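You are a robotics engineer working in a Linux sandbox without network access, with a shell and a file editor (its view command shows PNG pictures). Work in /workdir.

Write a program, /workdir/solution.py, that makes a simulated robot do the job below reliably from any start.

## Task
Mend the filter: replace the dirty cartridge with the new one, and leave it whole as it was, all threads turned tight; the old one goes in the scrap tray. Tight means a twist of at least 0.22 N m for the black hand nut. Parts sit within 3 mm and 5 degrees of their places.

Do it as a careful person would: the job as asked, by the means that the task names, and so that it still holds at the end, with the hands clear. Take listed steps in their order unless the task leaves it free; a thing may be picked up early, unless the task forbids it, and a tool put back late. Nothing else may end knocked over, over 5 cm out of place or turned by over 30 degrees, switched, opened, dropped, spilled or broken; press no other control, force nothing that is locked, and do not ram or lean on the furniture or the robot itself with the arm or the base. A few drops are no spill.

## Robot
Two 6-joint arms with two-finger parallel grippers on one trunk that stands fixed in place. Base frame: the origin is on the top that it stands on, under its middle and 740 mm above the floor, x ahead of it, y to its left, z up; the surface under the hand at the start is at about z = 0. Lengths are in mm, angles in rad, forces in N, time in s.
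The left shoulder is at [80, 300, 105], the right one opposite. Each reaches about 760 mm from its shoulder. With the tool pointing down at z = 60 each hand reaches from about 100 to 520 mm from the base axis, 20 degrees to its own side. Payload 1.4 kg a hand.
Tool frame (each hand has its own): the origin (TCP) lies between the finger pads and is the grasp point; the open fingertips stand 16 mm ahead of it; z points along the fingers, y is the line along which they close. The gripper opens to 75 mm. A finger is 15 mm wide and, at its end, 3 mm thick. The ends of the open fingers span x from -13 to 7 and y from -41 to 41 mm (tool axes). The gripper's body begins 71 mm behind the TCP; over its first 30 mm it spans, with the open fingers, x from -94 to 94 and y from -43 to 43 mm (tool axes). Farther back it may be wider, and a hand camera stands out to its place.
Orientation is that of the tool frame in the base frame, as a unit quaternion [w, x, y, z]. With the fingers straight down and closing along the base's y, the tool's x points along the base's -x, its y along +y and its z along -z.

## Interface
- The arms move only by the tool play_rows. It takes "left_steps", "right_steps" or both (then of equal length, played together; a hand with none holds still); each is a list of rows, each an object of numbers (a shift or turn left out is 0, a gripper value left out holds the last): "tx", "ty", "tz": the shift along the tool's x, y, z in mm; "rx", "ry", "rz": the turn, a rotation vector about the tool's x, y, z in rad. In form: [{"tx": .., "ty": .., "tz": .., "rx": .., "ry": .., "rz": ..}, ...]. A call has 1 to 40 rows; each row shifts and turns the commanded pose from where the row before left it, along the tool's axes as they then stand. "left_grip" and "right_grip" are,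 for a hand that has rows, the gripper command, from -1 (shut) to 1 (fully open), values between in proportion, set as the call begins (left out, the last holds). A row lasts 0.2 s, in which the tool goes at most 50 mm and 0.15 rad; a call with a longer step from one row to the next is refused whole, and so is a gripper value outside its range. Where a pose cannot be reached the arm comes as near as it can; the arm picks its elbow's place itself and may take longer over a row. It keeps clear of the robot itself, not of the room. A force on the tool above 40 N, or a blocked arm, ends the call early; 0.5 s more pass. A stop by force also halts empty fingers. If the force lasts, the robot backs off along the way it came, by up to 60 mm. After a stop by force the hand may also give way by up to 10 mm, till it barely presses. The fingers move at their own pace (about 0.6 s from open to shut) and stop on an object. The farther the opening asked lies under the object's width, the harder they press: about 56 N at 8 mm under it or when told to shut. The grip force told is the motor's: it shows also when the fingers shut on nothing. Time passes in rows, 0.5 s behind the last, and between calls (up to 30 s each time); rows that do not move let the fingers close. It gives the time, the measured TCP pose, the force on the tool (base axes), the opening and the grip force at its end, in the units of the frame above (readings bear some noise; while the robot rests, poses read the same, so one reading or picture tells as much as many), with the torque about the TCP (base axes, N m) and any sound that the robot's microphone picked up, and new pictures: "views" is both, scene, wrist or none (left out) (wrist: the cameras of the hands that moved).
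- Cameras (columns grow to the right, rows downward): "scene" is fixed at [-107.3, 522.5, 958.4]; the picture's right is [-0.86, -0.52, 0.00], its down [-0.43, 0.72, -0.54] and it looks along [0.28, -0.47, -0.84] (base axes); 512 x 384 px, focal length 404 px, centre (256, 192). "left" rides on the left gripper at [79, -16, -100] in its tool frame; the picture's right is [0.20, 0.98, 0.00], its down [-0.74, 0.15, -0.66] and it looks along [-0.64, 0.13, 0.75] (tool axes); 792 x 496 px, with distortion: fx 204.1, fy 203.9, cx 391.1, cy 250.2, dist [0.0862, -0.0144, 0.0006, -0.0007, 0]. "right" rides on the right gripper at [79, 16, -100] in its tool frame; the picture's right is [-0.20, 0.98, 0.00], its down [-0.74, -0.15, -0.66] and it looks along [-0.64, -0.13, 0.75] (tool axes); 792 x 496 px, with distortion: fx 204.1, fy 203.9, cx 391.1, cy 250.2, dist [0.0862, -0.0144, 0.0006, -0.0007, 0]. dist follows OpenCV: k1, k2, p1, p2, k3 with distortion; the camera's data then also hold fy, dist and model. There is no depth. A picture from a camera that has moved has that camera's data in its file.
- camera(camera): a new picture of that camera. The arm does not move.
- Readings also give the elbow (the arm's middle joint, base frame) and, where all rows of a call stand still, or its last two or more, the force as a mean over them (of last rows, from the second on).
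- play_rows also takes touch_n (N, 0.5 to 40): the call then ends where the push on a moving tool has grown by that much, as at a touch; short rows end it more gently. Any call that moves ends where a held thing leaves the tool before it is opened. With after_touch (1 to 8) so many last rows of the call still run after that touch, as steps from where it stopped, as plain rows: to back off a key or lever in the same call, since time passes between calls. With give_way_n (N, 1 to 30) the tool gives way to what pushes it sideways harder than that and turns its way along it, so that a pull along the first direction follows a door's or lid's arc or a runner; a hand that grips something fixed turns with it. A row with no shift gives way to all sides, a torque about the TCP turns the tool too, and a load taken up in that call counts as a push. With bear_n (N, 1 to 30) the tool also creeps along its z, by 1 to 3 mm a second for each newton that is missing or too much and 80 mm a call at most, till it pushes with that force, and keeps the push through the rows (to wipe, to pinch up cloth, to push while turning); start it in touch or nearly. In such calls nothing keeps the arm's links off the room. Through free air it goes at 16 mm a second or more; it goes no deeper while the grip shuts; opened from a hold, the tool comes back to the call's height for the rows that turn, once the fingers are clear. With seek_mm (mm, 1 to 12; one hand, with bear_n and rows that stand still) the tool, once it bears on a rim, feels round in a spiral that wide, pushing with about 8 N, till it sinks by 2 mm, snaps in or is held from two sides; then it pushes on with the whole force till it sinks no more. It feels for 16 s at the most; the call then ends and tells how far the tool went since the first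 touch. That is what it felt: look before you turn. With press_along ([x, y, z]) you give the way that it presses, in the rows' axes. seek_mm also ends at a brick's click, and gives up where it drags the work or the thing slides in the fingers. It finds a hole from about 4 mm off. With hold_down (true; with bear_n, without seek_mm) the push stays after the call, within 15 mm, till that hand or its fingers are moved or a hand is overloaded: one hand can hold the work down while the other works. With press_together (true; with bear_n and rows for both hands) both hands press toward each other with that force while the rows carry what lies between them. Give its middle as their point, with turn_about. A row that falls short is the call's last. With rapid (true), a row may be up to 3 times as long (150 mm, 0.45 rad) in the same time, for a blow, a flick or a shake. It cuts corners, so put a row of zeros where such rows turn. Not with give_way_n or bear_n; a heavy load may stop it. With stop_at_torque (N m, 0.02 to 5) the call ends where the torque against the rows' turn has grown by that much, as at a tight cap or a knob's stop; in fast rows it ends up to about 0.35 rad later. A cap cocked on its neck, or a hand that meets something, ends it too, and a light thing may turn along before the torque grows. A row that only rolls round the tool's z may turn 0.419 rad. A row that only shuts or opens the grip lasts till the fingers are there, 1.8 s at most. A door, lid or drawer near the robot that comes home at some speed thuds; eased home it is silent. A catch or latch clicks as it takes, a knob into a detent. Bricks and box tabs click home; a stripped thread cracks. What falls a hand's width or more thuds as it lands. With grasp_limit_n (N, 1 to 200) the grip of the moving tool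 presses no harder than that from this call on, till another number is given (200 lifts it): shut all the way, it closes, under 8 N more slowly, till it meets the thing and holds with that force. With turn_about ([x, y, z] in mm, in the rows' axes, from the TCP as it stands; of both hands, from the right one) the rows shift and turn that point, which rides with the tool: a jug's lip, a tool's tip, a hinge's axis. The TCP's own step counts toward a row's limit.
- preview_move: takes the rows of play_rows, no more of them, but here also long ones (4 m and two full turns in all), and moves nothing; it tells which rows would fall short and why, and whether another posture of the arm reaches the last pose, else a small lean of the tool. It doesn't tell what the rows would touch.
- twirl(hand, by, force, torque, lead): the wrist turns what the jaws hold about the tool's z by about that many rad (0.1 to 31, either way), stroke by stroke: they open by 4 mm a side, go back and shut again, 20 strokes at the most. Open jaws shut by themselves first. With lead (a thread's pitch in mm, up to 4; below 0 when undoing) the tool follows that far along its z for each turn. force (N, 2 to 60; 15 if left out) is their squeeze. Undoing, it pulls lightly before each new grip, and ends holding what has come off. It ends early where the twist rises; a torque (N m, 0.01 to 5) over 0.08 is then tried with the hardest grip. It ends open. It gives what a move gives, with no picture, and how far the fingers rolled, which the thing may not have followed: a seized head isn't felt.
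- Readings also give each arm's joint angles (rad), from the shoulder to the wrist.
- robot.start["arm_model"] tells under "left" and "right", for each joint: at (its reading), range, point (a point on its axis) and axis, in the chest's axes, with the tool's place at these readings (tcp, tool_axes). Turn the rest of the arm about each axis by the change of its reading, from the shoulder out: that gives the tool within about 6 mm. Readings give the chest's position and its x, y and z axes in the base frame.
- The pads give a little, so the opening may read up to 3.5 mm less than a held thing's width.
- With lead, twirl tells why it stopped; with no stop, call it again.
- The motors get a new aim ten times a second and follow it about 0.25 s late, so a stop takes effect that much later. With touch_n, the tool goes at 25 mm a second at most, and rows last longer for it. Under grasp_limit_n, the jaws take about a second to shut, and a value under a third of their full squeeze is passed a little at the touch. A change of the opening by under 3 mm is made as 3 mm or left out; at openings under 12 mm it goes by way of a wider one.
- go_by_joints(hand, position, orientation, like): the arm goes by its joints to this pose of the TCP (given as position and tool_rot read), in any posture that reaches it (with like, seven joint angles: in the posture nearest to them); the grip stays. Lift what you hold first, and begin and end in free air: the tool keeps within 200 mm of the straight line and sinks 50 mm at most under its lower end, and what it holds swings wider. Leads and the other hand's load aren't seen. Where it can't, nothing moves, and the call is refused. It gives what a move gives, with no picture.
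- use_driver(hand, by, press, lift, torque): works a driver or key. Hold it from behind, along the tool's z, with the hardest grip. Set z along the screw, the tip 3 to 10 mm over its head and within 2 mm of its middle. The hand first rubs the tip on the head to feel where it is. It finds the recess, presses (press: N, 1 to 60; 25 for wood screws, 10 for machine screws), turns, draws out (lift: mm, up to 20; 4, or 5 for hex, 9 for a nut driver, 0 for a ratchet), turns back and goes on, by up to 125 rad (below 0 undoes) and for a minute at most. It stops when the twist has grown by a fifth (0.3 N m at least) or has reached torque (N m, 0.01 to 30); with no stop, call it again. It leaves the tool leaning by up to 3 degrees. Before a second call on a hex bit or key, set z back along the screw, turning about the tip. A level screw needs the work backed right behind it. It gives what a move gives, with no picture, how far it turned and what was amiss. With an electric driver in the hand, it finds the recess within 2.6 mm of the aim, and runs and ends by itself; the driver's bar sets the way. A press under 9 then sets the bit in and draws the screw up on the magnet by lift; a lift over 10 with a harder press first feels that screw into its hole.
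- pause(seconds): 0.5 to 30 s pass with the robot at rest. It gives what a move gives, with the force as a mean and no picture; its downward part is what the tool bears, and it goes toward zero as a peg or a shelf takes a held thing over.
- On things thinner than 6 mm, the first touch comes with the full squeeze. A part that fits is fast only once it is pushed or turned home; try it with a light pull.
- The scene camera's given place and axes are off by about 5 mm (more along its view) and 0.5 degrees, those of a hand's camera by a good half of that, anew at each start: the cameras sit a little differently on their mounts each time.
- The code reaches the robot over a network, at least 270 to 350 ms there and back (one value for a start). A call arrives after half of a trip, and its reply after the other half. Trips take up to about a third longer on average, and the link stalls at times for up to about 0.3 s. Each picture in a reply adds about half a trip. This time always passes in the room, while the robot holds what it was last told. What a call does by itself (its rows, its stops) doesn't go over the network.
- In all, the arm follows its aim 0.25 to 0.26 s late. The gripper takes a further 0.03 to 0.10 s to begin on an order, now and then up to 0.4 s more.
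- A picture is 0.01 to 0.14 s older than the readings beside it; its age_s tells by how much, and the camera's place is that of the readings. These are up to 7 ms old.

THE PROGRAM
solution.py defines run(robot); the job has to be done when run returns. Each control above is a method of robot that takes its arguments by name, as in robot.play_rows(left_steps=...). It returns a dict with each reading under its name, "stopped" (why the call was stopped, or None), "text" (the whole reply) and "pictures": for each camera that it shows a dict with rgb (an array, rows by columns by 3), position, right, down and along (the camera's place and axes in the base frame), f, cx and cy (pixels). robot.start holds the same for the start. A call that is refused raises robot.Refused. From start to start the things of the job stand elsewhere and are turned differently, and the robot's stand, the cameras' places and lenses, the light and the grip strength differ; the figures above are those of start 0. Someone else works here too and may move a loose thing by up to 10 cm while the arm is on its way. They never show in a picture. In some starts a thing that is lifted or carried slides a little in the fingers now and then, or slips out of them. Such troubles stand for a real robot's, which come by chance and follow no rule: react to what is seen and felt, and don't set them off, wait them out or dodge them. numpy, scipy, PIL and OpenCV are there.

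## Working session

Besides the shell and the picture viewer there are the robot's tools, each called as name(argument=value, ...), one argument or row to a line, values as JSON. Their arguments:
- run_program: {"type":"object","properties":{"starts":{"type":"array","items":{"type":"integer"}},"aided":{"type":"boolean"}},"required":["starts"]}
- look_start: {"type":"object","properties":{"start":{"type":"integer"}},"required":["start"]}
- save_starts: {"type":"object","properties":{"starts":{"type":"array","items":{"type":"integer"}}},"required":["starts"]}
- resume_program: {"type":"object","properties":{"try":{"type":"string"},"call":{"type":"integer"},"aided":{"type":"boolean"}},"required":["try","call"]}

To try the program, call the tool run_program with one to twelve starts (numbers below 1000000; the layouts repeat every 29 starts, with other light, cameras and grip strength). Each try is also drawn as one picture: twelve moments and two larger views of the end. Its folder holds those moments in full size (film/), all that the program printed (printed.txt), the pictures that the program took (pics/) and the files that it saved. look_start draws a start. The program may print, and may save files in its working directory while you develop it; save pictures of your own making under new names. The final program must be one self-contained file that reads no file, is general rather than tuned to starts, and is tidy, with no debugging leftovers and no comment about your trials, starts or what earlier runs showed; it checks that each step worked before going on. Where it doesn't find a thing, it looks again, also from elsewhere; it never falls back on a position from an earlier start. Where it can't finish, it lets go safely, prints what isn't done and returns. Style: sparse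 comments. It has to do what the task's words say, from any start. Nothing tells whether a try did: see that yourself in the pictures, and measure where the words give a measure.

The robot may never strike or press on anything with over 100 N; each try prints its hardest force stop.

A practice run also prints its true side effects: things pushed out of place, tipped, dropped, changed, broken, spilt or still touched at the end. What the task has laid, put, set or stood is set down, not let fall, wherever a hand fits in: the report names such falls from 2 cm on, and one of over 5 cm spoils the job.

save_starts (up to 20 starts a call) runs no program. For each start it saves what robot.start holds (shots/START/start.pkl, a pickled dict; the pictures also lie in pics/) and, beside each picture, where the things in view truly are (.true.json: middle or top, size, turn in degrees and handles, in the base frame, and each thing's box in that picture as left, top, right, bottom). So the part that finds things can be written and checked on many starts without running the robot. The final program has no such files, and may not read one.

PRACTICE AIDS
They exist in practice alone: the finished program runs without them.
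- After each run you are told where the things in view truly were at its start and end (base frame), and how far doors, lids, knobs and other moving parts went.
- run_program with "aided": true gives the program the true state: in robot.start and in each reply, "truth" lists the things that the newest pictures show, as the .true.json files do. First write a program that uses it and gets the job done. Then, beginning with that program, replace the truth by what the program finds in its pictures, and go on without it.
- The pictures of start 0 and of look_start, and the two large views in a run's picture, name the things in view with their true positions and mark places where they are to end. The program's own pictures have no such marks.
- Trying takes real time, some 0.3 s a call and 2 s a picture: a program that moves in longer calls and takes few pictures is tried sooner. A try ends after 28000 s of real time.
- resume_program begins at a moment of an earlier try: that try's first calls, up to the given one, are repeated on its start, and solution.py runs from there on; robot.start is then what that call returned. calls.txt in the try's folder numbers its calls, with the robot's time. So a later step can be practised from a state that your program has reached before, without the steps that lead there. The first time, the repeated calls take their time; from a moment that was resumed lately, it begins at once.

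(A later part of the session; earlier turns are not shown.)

```bash
cd /workdir; grep -n "DROP TEST\|####\|Setback\|^take\|^spot\|stop\|search" runs/018_start4/printed.txt | cut -c1-260
```

```text
20:search new cartridge [(0.23, [382.0, -146.0], 0, 0)]
23:search new cartridge [(0.24, [196.0, -699.0], 0, 0)]
42:search new cartridge [(0.38, [471.0, 252.0], 0, 0)]
45:search new cartridge [(0.14, [119.0, 406.0], 0, 0)]
47:search new cartridge [(0.33, [208.0, -45.0], 0, 0)]
50:search new cartridge [(0.33, [251.0, 44.0], 0, 0)]
53:search new cartridge [(0.27, [228.0, -73.0], 0, 0)]
56:search new cartridge [(0.81, [157.0, -222.0], 0, 0)]
58:==== DROP TEST new 0 call 42
59:take new cartridge pitch 0 True right [ 155. -222.    0.] tilt 20.0 turn -0.5 merit 31 spout 99
72:spot [ 299. -199.    0.] 324 41 lean 20 turn -0.0
78:#### DROPPED new cartridge {'name': 'cartridge', 'centre': [310.0, -359.0, 45.0], 'size': [57.0, 57.0, 90.0], 'yaw': -123.0, 'tilt': 0, 'foot_top_z': [0.0, 90.0]}
79:Setback with the new cartridge: dropped on purpose
83:search new cartridge [(0.87, [307.0, -362.0], 0, 0), (0.51, [311.0, -363.0], 161, 1)]
85:take new cartridge pitch 0 True right [ 307. -362.   -3.] tilt 25.0 turn 0.0 merit 41 spout 99
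87:search new cartridge [(0.88, [308.0, -361.0], 0, 0), (0.35, [322.0, -365.0], 165, 1)]
90:search new cartridge [(0.89, [309.0, -360.0], 0, 0), (0.54, [386.0, -391.0], 56, 1)]
94:search new cartridge [(0.83, [309.0, -360.0], 0, 0), (0.49, [436.0, -397.0], 96, 1)]
102:spot [ 299. -199.    0.] 324 45 lean 25 turn -0.0
108:79 t227 r 9 {'touch_n': 5} p [ 299.  -198.6   70.7] h0.00 F [-2.1 -1.3 -0.8] M [-0.01 -0.07  0.01] w 55.6 23.2 stopped in row 9 (right hand): the force on the tool changed by as much as was asked; the commanded pose now l
110:81 t230 r 3 {'touch_n': 5} p [ 298.8 -199.    70.7] h0.00 F [-0.6 -0.3  0.8] M [-0.06  0.   -0.02] w 55.6 23.6 stopped in row 2 (right hand): the force on the tool changed by as much as was asked; the commanded pose now l
115:#### RESULT {'name': 'cartridge', 'centre': [302.0, -197.0, 45.0], 'size': [57.0, 57.0, 90.0], 'yaw': -85.0, 'tilt': 0, 'foot_top_z': [0.0, 90.0]}
116:==== DROP TEST new 1 call 85
117:take new cartridge pitch 0 True right [ 302. -198.   -2.] tilt 25.0 turn 0.0 merit 41 spout 99
132:spot [ 299. -199.    0.] 324 45 lean 25 turn -0.0
138:#### DROPPED new cartridge {'name': 'cartridge', 'centre': [346.0, -225.0, 29.0], 'size': [57.0, 57.0, 90.0], 'yaw': 165.0, 'tilt': 90, 'foot_top_z': [-7.0, 64.0]}
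139:Setback with the new cartridge: dropped on purpose
143:search new cartridge [(0.29, [374.0, -650.0], 0, 0), (0.29, [369.0, -640.0], 26, 1)]
145:search new cartridge [(0.22, [366.0, -192.0], 0, 0), (0.81, [342.0, -228.0], 75, 1)]
147:take new cartridge pitch 1 True right [ 344. -226.   -4.] tilt 45.0 turn 1.07 merit 36 spout 99
149:search new cartridge [(0.29, [353.0, -192.0], 0, 0), (0.8, [345.0, -232.0], 75, 1)]
152:search new cartridge [(0.28, [474.0, -145.0], 0, 0), (0.79, [344.0, -228.0], 77, 1)]
156:search new cartridge [(0.25, [339.0, -243.0], 0, 0), (0.54, [344.0, -228.0], 77, 1)]
166:spot [ 332. -216.    0.] 307 34 lean -44 turn -1.75
178:#### RESULT {'name': 'cartridge', 'centre': [336.0, -217.0, 45.0], 'size': [57.0, 57.0, 90.0], 'yaw': -74.0, 'tilt': 180, 'foot_top_z': [0.0, 90.0]}
179:==== DROP TEST nut 0 call 133
182:take nut pitch 0 True left [204.   9. 144.] tilt 22.0 turn -0.0 merit 42 spout 99
285:spot [332. 216.   0.] 321 45 lean 22 turn -0.0
294:#### DROPPED nut {'name': 'black hand nut', 'centre': [206.0, 518.0, 9.0], 'size': [36.0, 36.0, 17.0], 'yaw': 24.0, 'tilt': 0, 'foot_top_z': [0.0, 17.0]}
295:Setback with the nut: dropped on purpose
299:search nut [(0.67, [203.0, 514.0], 0, 0), (0.46, [199.0, 505.0], 73, 1), (0.64, [203.0, 514.0], 0, 2)]
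301:take nut pitch 0 True left [204. 514.  -2.] tilt 18.0 turn 0.5 merit 36 spout 99
303:search nut [(0.67, [205.0, 514.0], 0, 0), (0.5, [207.0, 505.0], 105, 1), (0.65, [204.0, 514.0], 0, 2)]
306:search nut [(0.72, [206.0, 513.0], 0, 0), (0.53, [205.0, 502.0], 71, 1), (0.65, [205.0, 515.0], 0, 2)]
310:search nut [(0.66, [206.0, 511.0], 0, 0), (0.5, [209.0, 493.0], 135, 1), (0.49, [206.0, 515.0], 0, 2)]
317:spot [332. 216.   0.] 321 45 lean 20 turn -0.0
324:258 t699 l 10 {'touch_n': 5} p [331.5 215.8  18.1] h-0.00 F [-0.5  0.8  0.1] M [ 0.   -0.01  0.03] w 35.1 28.2 stopped in row 9 (left hand): the force on the tool changed by as much as was asked; the commanded pose now li
326:260 t702 l 3 {'touch_n': 5} p [332.5 215.8  18.1] h-0.00 F [-3.1  0.8  0. ] M [-0.01 -0.01  0.02] w 35.1 28.4 stopped in row 2 (left hand): the force on the tool changed by as much as was asked; the commanded pose now li
331:#### RESULT {'name': 'black hand nut', 'centre': [339.0, 218.0, 9.0], 'size': [36.0, 36.0, 17.0], 'yaw': -79.0, 'tilt': 0, 'foot_top_z': [0.0, 17.0]}
332:==== DROP TEST nut 1 call 264
333:take nut pitch 0 True left [335. 215.  -0.] tilt 18.0 turn 0.0 merit 43 spout 99
345:spot [332. 216.   0.] 321 45 lean 20 turn -0.0
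351:#### DROPPED nut {'name': 'black hand nut', 'centre': [218.0, 506.0, 9.0], 'size': [36.0, 36.0, 17.0], 'yaw': -9.0, 'tilt': 0, 'foot_top_z': [0.0, 17.0]}
352:Setback with the nut: dropped on purpose
356:search nut [(0.67, [214.0, 503.0], 0, 0), (0.31, [216.0, 512.0], 78, 1), (0.63, [215.0, 504.0], 0, 2)]
358:take nut pitch 0 True left [215. 503.  -2.] tilt 18.0 turn 0.75 merit 25 spout 99
360:search nut [(0.64, [216.0, 502.0], 0, 0), (0.61, [224.0, 500.0], -175, 1), (0.61, [216.0, 503.0], 0, 2)]
363:search nut [(0.7, [218.0, 500.0], 0, 0), (0.53, [221.0, 488.0], 131, 1), (0.6, [217.0, 502.0], 0, 2)]
367:search nut [(0.64, [219.0, 501.0], 0, 0), (0.36, [224.0, 482.0], 148, 1), (0.54, [216.0, 510.0], 0, 2)]
373:spot [332. 216.   0.] 321 45 lean 19 turn -0.0
380:299 t798 l 9 {'touch_n': 5} p [332.1 216.2  18.7] h-0.00 F [-0.6  0.5  1.4] M [-0.03  0.01  0.02] w 34.3 26.6 stopped in row 8 (left hand): the force on the tool changed by as much as was asked; the commanded pose now li
382:301 t801 l 3 {'touch_n': 5} p [332.9 216.3  18.5] h-0.00 F [-2.1  0.1  1.7] M [ 0.01 -0.02  0.03] w 34.3 26.5 stopped in row 3 (left hand): the force on the tool changed by as much as was asked; the commanded pose now li
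387:#### RESULT {'name': 'black hand nut', 'centre': [338.0, 219.0, 9.0], 'size': [36.0, 36.0, 17.0], 'yaw': -122.0, 'tilt': 0, 'foot_top_z': [0.0, 17.0]}
388:==== DROP TEST nut 2 call 305
389:take nut pitch 0 True left [335. 216.  -0.] tilt 18.0 turn 0.0 merit 43 spout 99
401:spot [332. 216.   0.] 321 45 lean 19 turn -0.0
407:#### DROPPED nut {'name': 'black hand nut', 'centre': [113.0, 552.0, 9.0], 'size': [36.0, 36.0, 17.0], 'yaw': -27.0, 'tilt': 0, 'foot_top_z': [0.0, 17.0]}
408:Setback with the nut: dropped on purpose
412:search nut [(0.66, [110.0, 552.0], 0, 0), (0.59, [118.0, 551.0], -169, 1), (0.64, [110.0, 552.0], 0, 2)]
414:take nut pitch 0 True left [110. 551.  -0.] tilt 18.0 turn -0.0 merit 43 spout 99
416:search nut [(0.66, [110.0, 550.0], 0, 0), (0.62, [118.0, 546.0], 170, 1), (0.65, [110.0, 550.0], 0, 2)]
419:search nut [(0.74, [112.0, 549.0], 0, 0), (0.55, [113.0, 539.0], 102, 1), (0.68, [112.0, 551.0], 0, 2)]
423:search nut [(0.7, [113.0, 549.0], 0, 0), (0.49, [113.0, 530.0], 130, 1), (0.53, [113.0, 553.0], 0, 2)]
429:spot [332. 216.   0.] 321 45 lean 20 turn -0.0
436:340 t895 l 10 {'touch_n': 5} p [329.8 216.8  18. ] h-0.00 F [-2.4  0.2  1.2] M [-0.02 -0.01 -0.01] w 34.3 28.8 stopped in row 9 (left hand): the force on the tool changed by as much as was asked; the commanded pose now li
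438:342 t898 l 3 {'touch_n': 5} p [330.2 216.4  18. ] h-0.00 F [-0.9 -0.4 -0.2] M [-0.03  0.01  0.  ] w 34.3 28.6 stopped in row 3 (left hand): the force on the tool changed by as much as was asked; the commanded pose now li
443:#### RESULT {'name': 'black hand nut', 'centre': [337.0, 218.0, 9.0], 'size': [36.0, 36.0, 17.0], 'yaw': -123.0, 'tilt': 0, 'foot_top_z': [0.0, 17.0]}
444:==== DROP TEST nut 3 call 346
445:take nut pitch 0 True left [334. 215.  -0.] tilt 18.0 turn -0.0 merit 43 spout 99
458:spot [332. 216.   0.] 321 45 lean 19 turn -0.0
464:#### DROPPED nut {'name': 'black hand nut', 'centre': [208.0, 513.0, 9.0], 'size': [36.0, 36.0, 17.0], 'yaw': -50.0, 'tilt': 0, 'foot_top_z': [0.0, 17.0]}
465:Setback with the nut: dropped on purpose
469:search nut [(0.69, [205.0, 512.0], 0, 0), (0.47, [206.0, 517.0], -103, 1), (0.66, [205.0, 512.0], 0, 2)]
471:take nut pitch 0 True left [206. 512.  -2.] tilt 18.0 turn 0.5 merit 34 spout 99
473:search nut [(0.65, [207.0, 512.0], 0, 0), (0.49, [210.0, 503.0], 109, 1), (0.64, [207.0, 512.0], 0, 2)]
476:search nut [(0.72, [208.0, 509.0], 0, 0), (0.52, [209.0, 498.0], 110, 1), (0.63, [208.0, 511.0], 0, 2)]
480:search nut [(0.63, [208.0, 508.0], 0, 0), (0.42, [210.0, 490.0], 137, 1), (0.47, [207.0, 512.0], 0, 2)]
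487:spot [332. 216.   0.] 321 45 lean 20 turn -0.0
494:383 t996 l 9 {'touch_n': 5} p [330.2 217.   18.1] h-0.01 F [-2.7  1.5  1.5] M [-0.01  0.02 -0.01] w 34.3 29.8 stopped in row 8 (left hand): the force on the tool changed by as much as was asked; the commanded pose now li
496:385 t999 l 3 {'touch_n': 5} p [330.2 216.6  18.1] h-0.01 F [-2.2  1.3 -0.6] M [-0.04  0.    0.01] w 34.3 30.0 stopped in row 2 (left hand): the force on the tool changed by as much as was asked; the commanded pose now li
501:#### RESULT {'name': 'black hand nut', 'centre': [338.0, 219.0, 9.0], 'size': [36.0, 36.0, 17.0], 'yaw': -152.0, 'tilt': 0, 'foot_top_z': [0.0, 17.0]}
502:==== DROP TEST housing 0 call 389
503:take housing pitch 0 True left [201.   7.  30.] tilt 35.0 turn -0.0 merit 42 spout 99
515:spot [ 78. 559.   0.] 309 45 lean 35 turn 0.0
524:#### DROPPED housing {'name': 'clear filter housing', 'centre': [197.0, 376.0, 61.0], 'size': [84.0, 84.0, 114.0], 'yaw': -2.0, 'tilt': 142, 'foot_top_z': [-20.0, 142.0]}
525:Setback with the housing: dropped on purpose
529:search housing [(0.21, [345.0, 654.0], 0, 0), (0.23, [360.0, 720.0], 9, 1)]
531:search housing [(0.26, [179.0, 393.0], 0, 0), (0.62, [210.0, 399.0], 54, 1)]
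534:search housing [(0.32, [186.0, 391.0], 0, 0), (0.57, [210.0, 406.0], 75, 1)]
537:search housing [(0.29, [183.0, 404.0], 0, 0), (0.34, [199.0, 490.0], -113, 1)]
539:search housing [(0.31, [183.0, 349.0], 0, 0), (0.57, [183.0, 57.0], -40, 1)]
542:take housing pitch 1 True right [183.  59.   0.] tilt -45.0 turn -2.0 merit -194 spout 99
545:search housing [(0.43, [219.0, 15.0], 0, 0), (0.58, [211.0, 12.0], -94, 1)]
547:take housing pitch 1 True right [208.   9.   1.] tilt 45.0 turn 0.35 merit 40 spout 99
549:search housing [(0.34, [252.0, 16.0], 0, 0), (0.62, [192.0, -36.0], 45, 1)]
552:take housing pitch 1 True left [191. -35.  -0.] tilt -45.0 turn 1.96 merit -97 spout 99
555:search housing [(0.42, [218.0, 7.0], 0, 0), (0.56, [208.0, 5.0], -118, 1)]
559:take housing pitch 1 True right [208.   7.   2.] tilt 45.0 turn -0.11 merit 41 spout 99
561:search housing [(0.34, [163.0, -46.0], 0, 0), (0.63, [176.0, -22.0], 5, 1)]
563:take housing pitch 1 True right [178. -22.  -1.] tilt -10.0 turn -1.07 merit -83 spout 99
565:search housing [(0.69, [190.0, 0.0], 0, 0), (0.55, [189.0, 4.0], -63, 1)]
567:Setback with the housing: it does not stay in one place
574:search housing [(0.35, [24.0, 37.0], 0, 0), (0.61, [186.0, 29.0], -5, 1)]
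576:take housing pitch 1 True left [185.  29.   0.] tilt -10.0 turn 1.01 merit -78 spout 99
578:search housing [(0.66, [190.0, 10.0], 0, 0), (0.58, [187.0, 11.0], 25, 1)]
580:take housing pitch 0 True left [191.  10.   0.] tilt 35.0 turn 0.5 merit 38 spout 99
582:search housing [(0.37, [159.0, 28.0], 0, 0), (0.6, [175.0, 17.0], 15, 1)]
584:take housing pitch 1 True left [175.  17.  -1.] tilt -10.0 turn 1.45 merit -85 spout 99
586:search housing [(0.45, [190.0, 4.0], 0, 0), (0.5, [195.0, 8.0], -68, 1)]
590:take housing pitch 1 True right [191.   9.   4.] tilt 35.0 turn 0.82 merit 33 spout 99
592:search housing [(0.41, [215.0, -45.0], 0, 0), (0.63, [205.0, -25.0], 39, 1)]
594:Setback with the housing: it is not seen where it stood
601:search housing [(0.32, [24.0, 36.0], 0, 0), (0.62, [186.0, 29.0], -5, 1)]
603:take housing pitch 1 True left [185.  30.   1.] tilt -10.0 turn 1.03 merit -76 spout 99
604:457 t1286 l 15 {'grip': 1.0} p [206.8  39.7 160.6] h0.72 F [ 0.5 -2.1 -0.7] M [ 0.03  0.   -0.01] w 75.1 0.0 stopped in row 12 (left hand): the force on the tool passed its limit at 40 N (the readings are from after the stops so far: 1, the hardest at 40 N
605:458 t1288 l 2  p [206.9  39.8 160.6] h0.72 F [ 0.2  0.  -2. ] M [-0.02  0.05  0.04] w 75.1 0.1  stops so far: 1, the hardest at 40 N
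606:Setback with the housing: the left arm met something
607:459 t1289 l 2 {'grip': 1.0} p [206.9  39.8 160.6] h0.72 F [ 0.8 -0.9 -1.3] M [-0.01  0.   -0.02] w 75.1 0.0  stops so far: 1, the hardest at 40 N
608:460 t1290 l 1  p [206.6  40.1 160.2] h0.72 F [ 2.7 -2.2  2.1] M [0.03 0.05 0.  ] w 75.1 0.1  stops so far: 1, the hardest at 40 N
611:462 t1295 l 13  p [181.2  61.4 202.4] h-0.00 F [ 0.9 -2.3  1.6] M [0.02 0.07 0.  ] w 75.1 0.2  stops so far: 1, the hardest at 40 N
612:search housing [(0.32, [23.0, 36.0], 0, 0), (0.62, [186.0, 26.0], 13, 1)]
614:take housing pitch 1 True left [185.  26.   0.] tilt -25.0 turn 1.36 merit -64 spout 99
615:464 t1308 l 19 {'grip': 1.0} p [243.5  38.5 107.1] h1.17 F [ 2.9 -3.9  1.4] M [ 0.06  0.02 -0.03] w 75.1 0.1  stops so far: 1, the hardest at 40 N
616:search housing [(0.63, [202.0, 10.0], 0, 0), (0.5, [202.0, 3.0], 86, 1)]
618:take housing pitch 0 True left [203.   9.  -3.] tilt 35.0 turn 0.5 merit 38 spout 99
619:466 t1318 l 18 {'grip': 1.0} p [199.   12.2 200.4] h0.52 F [ 1.3 -2.8  1.3] M [-0.01  0.02  0.02] w 75.1 0.0  stops so far: 1, the hardest at 40 N
620:search housing [(0.42, [166.0, 25.0], 0, 0), (0.58, [179.0, 14.0], 28, 1)]
622:take housing pitch 1 True left [176.  15.   1.] tilt 35.0 turn -1.52 merit -67 spout 99
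623:468 t1328 l 29 {'grip': 1.0} p [231.9  39.4 125. ] h-1.71 F [-2.5  1.4 -2.3] M [-0.06  0.01 -0.02] w 75.1 0.2  stops so far: 1, the hardest at 40 N
624:search housing [(0.42, [193.0, -58.0], 0, 0), (0.55, [234.0, 47.0], -98, 1)]
626:470 t1343 l 40  p [251.4 416.2 202.2] h-0.01 F [1.1 0.9 1.8] M [ 0.03 -0.03  0.02] w 75.1 0.1  stops so far: 1, the hardest at 40 N
627:471 t1345 l 3  p [250.9 416.1 216.2] h-0.01 F [-0.7 -0.7 -2.7] M [ 0.04  0.   -0.02] w 75.1 0.0  stops so far: 1, the hardest at 40 N
628:take housing pitch 1 True right [253.  51.  -0.] tilt 45.0 turn -0.1 merit -190 spout 99
629:472 t1352 r 30 {'grip': 1.0} p [217.9  -0.1 199.6] h-0.11 F [1.4 2.4 1.3] M [-0.05 -0.01  0.05] w 74.8 0.1  stops so far: 1, the hardest at 40 N
630:search housing [(0.28, [357.0, 107.0], 0, 0), (0.55, [313.0, 100.0], 157, 1)]
632:Setback with the housing: it is not seen where it stood
633:474 t1358 r 2 {'grip': 1.0} p [217.8  -0.2 199.4] h-0.11 F [1.5 1.1 2. ] M [-0.03  0.01  0.03] w 74.8 0.0  stops so far: 1, the hardest at 40 N
634:475 t1359 r 1  p [217.8  -0.2 199.4] h-0.11 F [ 0.3  0.6 -0.2] M [-0.02  0.    0.01] w 74.8 0.0  stops so far: 1, the hardest at 40 N
635:476 t1366 r 30  p [ 246.7 -415.   213. ] h-0.01 F [-0.7  1.1 -2. ] M [ 0.   -0.01 -0.02] w 74.8 0.1  stops so far: 1, the hardest at 40 N
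< truncated lines 150-188 >
... 39.0], 0, 0)]
689:Setback with the housing: it is not seen where it stood
690:506 t1462 l 2 {'grip': 1.0} p [194.3  10.9 200.2] h0.25 F [-1.  -0.7  0.5] M [0.03 0.04 0.  ] w 75.1 0.0  stops so far: 1, the hardest at 40 N
691:507 t1463 l 1  p [194.4  10.9 200.1] h0.25 F [ 0.4 -0.4  0.2] M [ 0.03  0.03 -0.01] w 75.1 0.0  stops so far: 1, the hardest at 40 N
692:take housing pitch 0 True left [197.   7.   7.] tilt 35.0 turn 0.25 merit 38 spout 98
693:508 t1465 l 3 {'grip': 1.0} p [194.8  11.3 199.1] h0.25 F [ 0.9  0.  -0.3] M [ 0.03  0.01 -0.04] w 75.1 0.1  stops so far: 1, the hardest at 40 N
696:search filter [(0.37, [161.0, 40.0], 0, 0)]
697:Setback with the housing: it is not seen where it stood
698:510 t1468 l 2 {'grip': 1.0} p [194.8  11.3 199.3] h0.25 F [ 0.1 -1.5  0.5] M [ 0.01  0.05 -0.06] w 75.1 0.1  stops so far: 1, the hardest at 40 N
699:511 t1470 l 1  p [194.5  10.5 200.4] h0.26 F [-0.4  2.4 -0.7] M [-0.04  0.01 -0.02] w 75.1 0.1  stops so far: 1, the hardest at 40 N
700:take housing pitch 0 True left [197.   7.   7.] tilt 35.0 turn 0.25 merit 38 spout 98
701:512 t1471 l 3 {'grip': 1.0} p [194.9  10.5 201.2] h0.26 F [ 0.7 -0.8  1.3] M [-0.02 -0.02  0.  ] w 75.1 0.0  stops so far: 1, the hardest at 40 N
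704:search filter [(0.39, [162.0, 39.0], 0, 0)]
705:Setback with the housing: it is not seen where it stood
706:514 t1475 l 2 {'grip': 1.0} p [194.9  10.6 201.1] h0.26 F [ 0.2 -1.2  0.5] M [-0.03 -0.01  0.02] w 75.1 0.0  stops so far: 1, the hardest at 40 N
707:515 t1476 l 1  p [194.9  10.6 201.1] h0.26 F [ 0.5 -0.7  0.9] M [ 0.01 -0.02 -0.01] w 75.1 0.0  stops so far: 1, the hardest at 40 N
708:take housing pitch 0 True left [197.   7.   7.] tilt 35.0 turn 0.25 merit 38 spout 98
709:516 t1478 l 3 {'grip': 1.0} p [194.8  10.5 200.4] h0.26 F [-1.6  1.2 -2. ] M [-0.01 -0.05  0.01] w 75.1 0.0  stops so far: 1, the hardest at 40 N
712:search filter [(0.38, [201.0, 6.0], 0, 0)]
713:Setback with the housing: it is not seen where it stood
714:518 t1481 l 2 {'grip': 1.0} p [194.7  10.4 200.6] h0.25 F [ 0.1  1.8 -0.7] M [-0.02  0.02 -0.03] w 75.1 0.2  stops so far: 1, the hardest at 40 N
715:519 t1482 l 1  p [194.7  10.4 200.6] h0.25 F [-0.1  1.  -1. ] M [-0.01  0.    0.  ] w 75.1 0.1  stops so far: 1, the hardest at 40 N
716:take housing pitch 0 True left [197.   7.   7.] tilt 35.0 turn 0.25 merit 38 spout 98
717:520 t1484 l 3 {'grip': 1.0} p [194.7  11.1 199.9] h0.25 F [ 0.5 -1.7  1.3] M [-0.05 -0.02 -0.02] w 75.1 0.0  stops so far: 1, the hardest at 40 N
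720:search filter [(0.36, [201.0, 6.0], 0, 0)]
721:Setback with the housing: it is not seen where it stood
722:522 t1488 l 2 {'grip': 1.0} p [194.6  11.2 199.8] h0.25 F [ 0.1 -0.6  1.6] M [-0.01 -0.03 -0.02] w 75.1 0.1  stops so far: 1, the hardest at 40 N
723:523 t1489 l 1  p [194.6  11.3 199.8] h0.25 F [ 0.3 -1.3  1.2] M [ 0.   -0.01  0.  ] w 75.1 0.0  stops so far: 1, the hardest at 40 N
724:take housing pitch 0 True left [197.   7.   7.] tilt 35.0 turn 0.25 merit 38 spout 98
725:524 t1491 l 3 {'grip': 1.0} p [193.9  12.1 199.4] h0.25 F [ 0.5 -3.1  1.4] M [ 0.08 -0.04  0.01] w 75.1 0.0  stops so far: 1, the hardest at 40 N
728:search filter [(0.36, [201.0, 6.0], 0, 0)]
729:Setback with the housing: it is not seen where it stood
730:526 t1494 l 2 {'grip': 1.0} p [193.4  12.6 199.1] h0.25 F [-0.8 -3.   1.5] M [ 0.06 -0.03 -0.01] w 75.1 0.1  stops so far: 1, the hardest at 40 N
731:527 t1495 l 1  p [192.9  12.6 199.6] h0.25 F [ 0.6 -1.3  1. ] M [0.04 0.01 0.  ] w 75.1 0.1  stops so far: 1, the hardest at 40 N
732:take housing pitch 0 True left [197.   7.   7.] tilt 35.0 turn 0.25 merit 38 spout 98
733:528 t1497 l 3 {'grip': 1.0} p [194.5  11.5 200.5] h0.25 F [-1.1  2.5 -2.5] M [ 0.03  0.01 -0.02] w 75.1 0.1  stops so far: 1, the hardest at 40 N
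736:search filter [(0.37, [162.0, 39.0], 0, 0)]
737:Setback with the housing: it is not seen where it stood
738:530 t1500 l 2 {'grip': 1.0} p [194.6  11.4 200.7] h0.25 F [-0.9  1.5 -1.7] M [ 0.03 -0.02 -0.01] w 75.1 0.0  stops so far: 1, the hardest at 40 N
739:531 t1502 l 1  p [194.5  11.3 200.7] h0.25 F [-0.8  0.8 -0.9] M [ 0.02 -0.03  0.02] w 75.1 0.0  stops so far: 1, the hardest at 40 N
740:#### FAILED there were too many setbacks with the housing
741:==== DROP TEST old 0 call 531
742:take dirty cartridge pitch 0 True left [197.   7.  30.] tilt 30.0 turn 0.5 merit 37 spout 98
743:532 t1504 l 6 {'grip': 1.0} p [192.2   7.9 200.2] h0.50 F [ 0.   1.8 -1.2] M [-0.04  0.   -0.07] w 75.1 0.1  stops so far: 1, the hardest at 40 N
746:search filter [(0.39, [201.0, 5.0], 0, 0)]
747:Setback with the dirty cartridge: it is not seen where it stood
748:534 t1508 l 2 {'grip': 1.0} p [192.2   7.8 200.3] h0.50 F [ 0.8  1.9 -1.4] M [-0.02  0.   -0.02] w 75.1 0.1  stops so far: 1, the hardest at 40 N
749:535 t1509 l 1  p [192.2   7.7 200.4] h0.50 F [ 0.3  1.9 -1.2] M [-0.05  0.03 -0.02] w 75.1 0.0  stops so far: 1, the hardest at 40 N
750:take dirty cartridge pitch 0 True left [197.   7.  30.] tilt 30.0 turn 0.5 merit 37 spout 98
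751:536 t1511 l 3 {'grip': 1.0} p [194.2  10.  199.9] h0.51 F [ 0.2 -0.4  0.4] M [ 0.02  0.   -0.01] w 75.1 0.0  stops so far: 1, the hardest at 40 N
754:search filter [(0.4, [161.0, 27.0], 0, 0)]
755:Setback with the dirty cartridge: it is not seen where it stood
756:538 t1514 l 2 {'grip': 1.0} p [194.2  10.1 199.8] h0.51 F [-0.4 -0.2 -0.3] M [ 0.02 -0.02 -0.01] w 75.1 0.1  stops so far: 1, the hardest at 40 N
757:539 t1515 l 1  p [194.4  10.2 199.9] h0.51 F [ 0.5  0.6 -0.7] M [0.   0.01 0.  ] w 75.1 0.1  stops so far: 1, the hardest at 40 N
758:take dirty cartridge pitch 0 True left [197.   7.  30.] tilt 30.0 turn 0.5 merit 37 spout 98
759:540 t1517 l 3 {'grip': 1.0} p [193.8  10.1 199.9] h0.51 F [-1.   0.   0.3] M [ 0.01 -0.01  0.02] w 75.1 0.2  stops so far: 1, the hardest at 40 N
762:search filter [(0.39, [202.0, 5.0], 0, 0)]
763:Setback with the dirty cartridge: it is not seen where it stood
764:542 t1521 l 2 {'grip': 1.0} p [193.8  10.1 199.9] h0.51 F [-0.1 -1.   0.2] M [ 0.01  0.03 -0.02] w 75.1 0.1  stops so far: 1, the hardest at 40 N
765:543 t1522 l 1  p [193.8  10.1 200. ] h0.51 F [-0.7  0.  -1.1] M [-0.01  0.03 -0.02] w 75.1 0.0  stops so far: 1, the hardest at 40 N
766:take dirty cartridge pitch 0 True left [197.   7.  30.] tilt 30.0 turn 0.5 merit 37 spout 98
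767:544 t1524 l 3 {'grip': 1.0} p [193.6   9.4 200.1] h0.51 F [-0.5  2.1 -1.8] M [-0.02  0.05 -0.02] w 75.1 0.1  stops so far: 1, the hardest at 40 N
770:search filter [(0.38, [201.0, 6.0], 0, 0)]
771:Setback with the dirty cartridge: it is not seen where it stood
772:546 t1527 l 2 {'grip': 1.0} p [193.6   9.3 200.2] h0.51 F [-0.1  2.  -2.1] M [-0.02  0.02 -0.04] w 75.1 0.1  stops so far: 1, the hardest at 40 N
773:547 t1528 l 1  p [193.6   9.3 200.2] h0.51 F [-0.1  0.8 -0.9] M [-0.03 -0.02  0.  ] w 75.1 0.0  stops so far: 1, the hardest at 40 N
774:take dirty cartridge pitch 0 True left [197.   7.  30.] tilt 30.0 turn 0.5 merit 37 spout 98
775:548 t1530 l 3 {'grip': 1.0} p [192.9  10.6 199. ] h0.51 F [ 0.3 -1.7  2.1] M [ 0.02 -0.02 -0.03] w 75.1 0.0  stops so far: 1, the hardest at 40 N
778:search filter [(0.41, [201.0, 5.0], 0, 0)]
779:Setback with the dirty cartridge: it is not seen where it stood
780:550 t1534 l 2 {'grip': 1.0} p [192.9  10.6 198.9] h0.51 F [ 1.1 -1.8  2. ] M [ 0.01  0.   -0.04] w 75.1 0.0  stops so far: 1, the hardest at 40 N
781:551 t1535 l 1  p [193.   10.1 200. ] h0.51 F [ 1.2  0.6 -2.2] M [-0.01  0.02 -0.02] w 75.1 0.0  stops so far: 1, the hardest at 40 N
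782:take dirty cartridge pitch 0 True left [197.   7.  30.] tilt 30.0 turn 0.5 merit 37 spout 98
783:552 t1537 l 3 {'grip': 1.0} p [192.7  10.6 199.9] h0.51 F [ 0.9 -3.   3.1] M [ 0.05  0.05 -0.01] w 75.1 0.1  stops so far: 1, the hardest at 40 N
786:search filter [(0.39, [201.0, 5.0], 0, 0)]
787:Setback with the dirty cartridge: it is not seen where it stood
788:554 t1540 l 2 {'grip': 1.0} p [192.8  10.6 200. ] h0.51 F [ 0.2 -0.7  0.2] M [0.02 0.05 0.01] w 75.1 0.0  stops so far: 1, the hardest at 40 N
789:555 t1542 l 1  p [192.8  10.6 200. ] h0.51 F [ 0.2 -0.9  0. ] M [ 0.05  0.04 -0.05] w 75.1 0.0  stops so far: 1, the hardest at 40 N
790:take dirty cartridge pitch 0 True left [197.   7.  30.] tilt 30.0 turn 0.5 merit 37 spout 98
791:556 t1544 l 3 {'grip': 1.0} p [194.2  10.5 200.4] h0.51 F [-1.   0.1 -0.7] M [0.   0.   0.02] w 75.1 0.0  stops so far: 1, the hardest at 40 N
794:search filter [(0.41, [161.0, 27.0], 0, 0)]
795:Setback with the dirty cartridge: it is not seen where it stood
796:558 t1547 l 2 {'grip': 1.0} p [194.3  10.4 200.5] h0.51 F [-0.6  0.4 -0.2] M [0.   0.   0.02] w 75.1 0.2  stops so far: 1, the hardest at 40 N
797:559 t1548 l 1  p [194.3  10.4 200.6] h0.51 F [-1.6  0.5 -0.6] M [ 0.04 -0.02  0.02] w 75.1 0.1  stops so far: 1, the hardest at 40 N
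798:take dirty cartridge pitch 0 True left [197.   7.  30.] tilt 30.0 turn 0.5 merit 37 spout 98
799:560 t1550 l 3 {'grip': 1.0} p [192.1   9.6 200.1] h0.51 F [ 0.  -1.1  0.6] M [ 0.03 -0.02 -0.04] w 75.1 0.1  stops so far: 1, the hardest at 40 N
802:search filter [(0.4, [200.0, 6.0], 0, 0)]
803:Setback with the dirty cartridge: it is not seen where it stood
804:562 t1554 l 2 {'grip': 1.0} p [192.    9.6 200.1] h0.51 F [ 0.4 -0.7  0.9] M [ 0.05  0.01 -0.03] w 75.1 0.0  stops so far: 1, the hardest at 40 N
805:563 t1555 l 1  p [192.    9.6 200.1] h0.51 F [ 0.  -0.9  1.9] M [-0.01  0.04 -0.03] w 75.1 0.1  stops so far: 1, the hardest at 40 N
806:take dirty cartridge pitch 0 True left [197.   7.  30.] tilt 30.0 turn 0.5 merit 37 spout 98
807:564 t1557 l 3 {'grip': 1.0} p [194.8   9.2 200.8] h0.51 F [-1.2  3.1 -1.6] M [ 0.01 -0.02  0.04] w 75.1 0.1  stops so far: 1, the hardest at 40 N
810:search filter [(0.37, [203.0, 6.0], 0, 0)]
811:Setback with the dirty cartridge: it is not seen where it stood
812:566 t1560 l 2 {'grip': 1.0} p [194.9   9.2 200.9] h0.51 F [-0.2  2.6 -1.5] M [ 0.01 -0.03  0.01] w 75.1 0.0  stops so far: 1, the hardest at 40 N
813:567 t1561 l 1  p [194.9   9.1 201. ] h0.51 F [-1.1  2.5 -0.8] M [-0.01 -0.04  0.  ] w 75.1 0.1  stops so far: 1, the hardest at 40 N
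814:take dirty cartridge pitch 0 True left [197.   7.  30.] tilt 30.0 turn 0.5 merit 37 spout 98
815:568 t1563 l 3 {'grip': 1.0} p [193.6   9.9 199.8] h0.51 F [-0.3 -0.9  0.9] M [-0.01 -0.01  0.  ] w 75.1 0.2  stops so far: 1, the hardest at 40 N
818:search filter [(0.38, [160.0, 27.0], 0, 0)]
819:Setback with the dirty cartridge: it is not seen where it stood
820:570 t1567 l 2 {'grip': 1.0} p [193.6   9.9 199.7] h0.51 F [0.4 0.5 1.1] M [-0.02  0.01 -0.01] w 75.1 0.1  stops so far: 1, the hardest at 40 N
821:571 t1568 l 1  p [193.3   9.7 199.8] h0.51 F [-0.8  0.5 -2.5] M [-0.02 -0.02 -0.01] w 75.1 0.0  stops so far: 1, the hardest at 40 N
822:take dirty cartridge pitch 0 True left [197.   7.  30.] tilt 30.0 turn 0.5 merit 37 spout 98
823:572 t1570 l 3 {'grip': 1.0} p [193.3   9.7 199.9] h0.51 F [-0.4  1.4 -1.7] M [-0.01 -0.02 -0.02] w 75.1 0.0  stops so far: 1, the hardest at 40 N
826:search filter [(0.4, [203.0, 5.0], 0, 0)]
827:Setback with the dirty cartridge: it is not seen where it stood
828:574 t1573 l 2 {'grip': 1.0} p [193.8   9.7 199.6] h0.51 F [-0.4  0.9 -0.5] M [-0.02 -0.01  0.  ] w 75.1 0.0  stops so far: 1, the hardest at 40 N
829:575 t1574 l 1  p [194.5   9.8 199.8] h0.51 F [-1.1  2.2 -2.9] M [ 0.01 -0.02  0.01] w 75.1 0.1  stops so far: 1, the hardest at 40 N
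830:take dirty cartridge pitch 0 True left [197.   7.  30.] tilt 30.0 turn 0.5 merit 37 spout 98
831:576 t1576 l 3 {'grip': 1.0} p [193.3   9.8 200.1] h0.51 F [-0.2 -1.2  0.1] M [-0.01 -0.03  0.02] w 75.1 0.1  stops so far: 1, the hardest at 40 N
834:search filter [(0.39, [203.0, 5.0], 0, 0)]
835:Setback with the dirty cartridge: it is not seen where it stood
836:578 t1580 l 2 {'grip': 1.0} p [193.3   9.8 200.1] h0.51 F [ 0.4  0.3 -0.2] M [-0.05 -0.04  0.  ] w 75.1 0.1  stops so far: 1, the hardest at 40 N
837:579 t1581 l 1  p [193.3   9.7 200.2] h0.51 F [ 0.4  0.4 -0.1] M [-0.03 -0.04  0.  ] w 75.1 0.2  stops so far: 1, the hardest at 40 N
838:take dirty cartridge pitch 0 True left [197.   7.  30.] tilt 30.0 turn 0.5 merit 37 spout 98
839:580 t1583 l 3 {'grip': 1.0} p [194.1  10.3 200.3] h0.51 F [-0.9  2.  -1.9] M [-0.05  0.    0.06] w 75.1 0.0  stops so far: 1, the hardest at 40 N
842:search filter [(0.37, [202.0, 6.0], 0, 0)]
843:Setback with the dirty cartridge: it is not seen where it stood
844:582 t1586 l 2 {'grip': 1.0} p [194.1  10.2 200.4] h0.51 F [-1.   1.6 -2.2] M [-0.04  0.01  0.02] w 75.1 0.0  stops so far: 1, the hardest at 40 N
845:583 t1587 l 1  p [194.1  10.2 200.5] h0.51 F [-0.3  1.9 -1.9] M [-0.04 -0.01  0.05] w 75.1 0.0  stops so far: 1, the hardest at 40 N
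846:take dirty cartridge pitch 0 True left [197.   7.  30.] tilt 30.0 turn 0.5 merit 37 spout 98
847:584 t1589 l 3 {'grip': 1.0} p [193.1  10.6 198.5] h0.51 F [ 0.9 -2.1  1.1] M [ 0.01 -0.02  0.01] w 75.1 0.0  stops so far: 1, the hardest at 40 N
850:search filter [(0.39, [202.0, 5.0], 0, 0)]
851:Setback with the dirty cartridge: it is not seen where it stood
852:586 t1593 l 2 {'grip': 1.0} p [193.1  10.7 198.5] h0.50 F [ 1.2 -0.9  0.9] M [ 0.01 -0.02  0.01] w 75.1 0.0  stops so far: 1, the hardest at 40 N
853:587 t1594 l 1  p [193.3  10.  199.9] h0.51 F [-0.1  0.7 -2. ] M [0.   0.   0.01] w 75.1 0.1  stops so far: 1, the hardest at 40 N
854:take dirty cartridge pitch 0 True left [197.   7.  30.] tilt 30.0 turn 0.5 merit 37 spout 98
855:588 t1596 l 3 {'grip': 1.0} p [193.3   9.9 200.1] h0.50 F [-1.1  1.3 -2.3] M [-0.06 -0.01  0.02] w 75.1 0.1  stops so far: 1, the hardest at 40 N
858:search filter [(0.39, [202.0, 5.0], 0, 0)]
859:Setback with the dirty cartridge: it is not seen where it stood
860:590 t1599 l 2 {'grip': 1.0} p [193.3   9.8 200.2] h0.50 F [ 0.1  0.8 -0.5] M [-0.01  0.    0.04] w 75.1 0.0  stops so far: 1, the hardest at 40 N
861:591 t1600 l 1  p [193.3   9.8 200.2] h0.50 F [-0.4  0.1 -0.7] M [-0.05  0.01  0.04] w 75.1 0.1  stops so far: 1, the hardest at 40 N
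862:take dirty cartridge pitch 0 True left [197.   7.  30.] tilt 30.0 turn 0.5 merit 37 spout 98
863:592 t1602 l 3 {'grip': 1.0} p [193.9  10.6 199.9] h0.51 F [ 0.7 -0.4 -1.1] M [-0.01 -0.02 -0.02] w 75.1 0.1  stops so far: 1, the hardest at 40 N
866:search filter [(0.39, [160.0, 27.0], 0, 0)]
867:Setback with the dirty cartridge: it is not seen where it stood
868:594 t1606 l 2 {'grip': 1.0} p [193.8  10.6 199.9] h0.51 F [-0.2 -0.4  0.4] M [ 0.01 -0.02  0.  ] w 75.1 0.0  stops so far: 1, the hardest at 40 N
869:595 t1607 l 1  p [193.8  10.6 199.9] h0.51 F [0.1 0.5 0.5] M [ 0.02  0.02 -0.01] w 75.1 0.2  stops so far: 1, the hardest at 40 N
870:#### FAILED there were too many setbacks with the dirty cartridge
872:596 t1608 l 2 {'grip': 1.0} p [193.8  10.6 199.9] h0.51 F [-0.9  0.2  0.1] M [-0.02 -0.02  0.  ] w 75.1 0.0  stops so far: 1, the hardest at 40 N
873:597 t1615 l 31  p [246.7 415.5 215.6] h-0.01 F [-1.1 -1.3 -2.5] M [0.04 0.   0.  ] w 75.1 0.0  stops so far: 1, the hardest at 40 N
```

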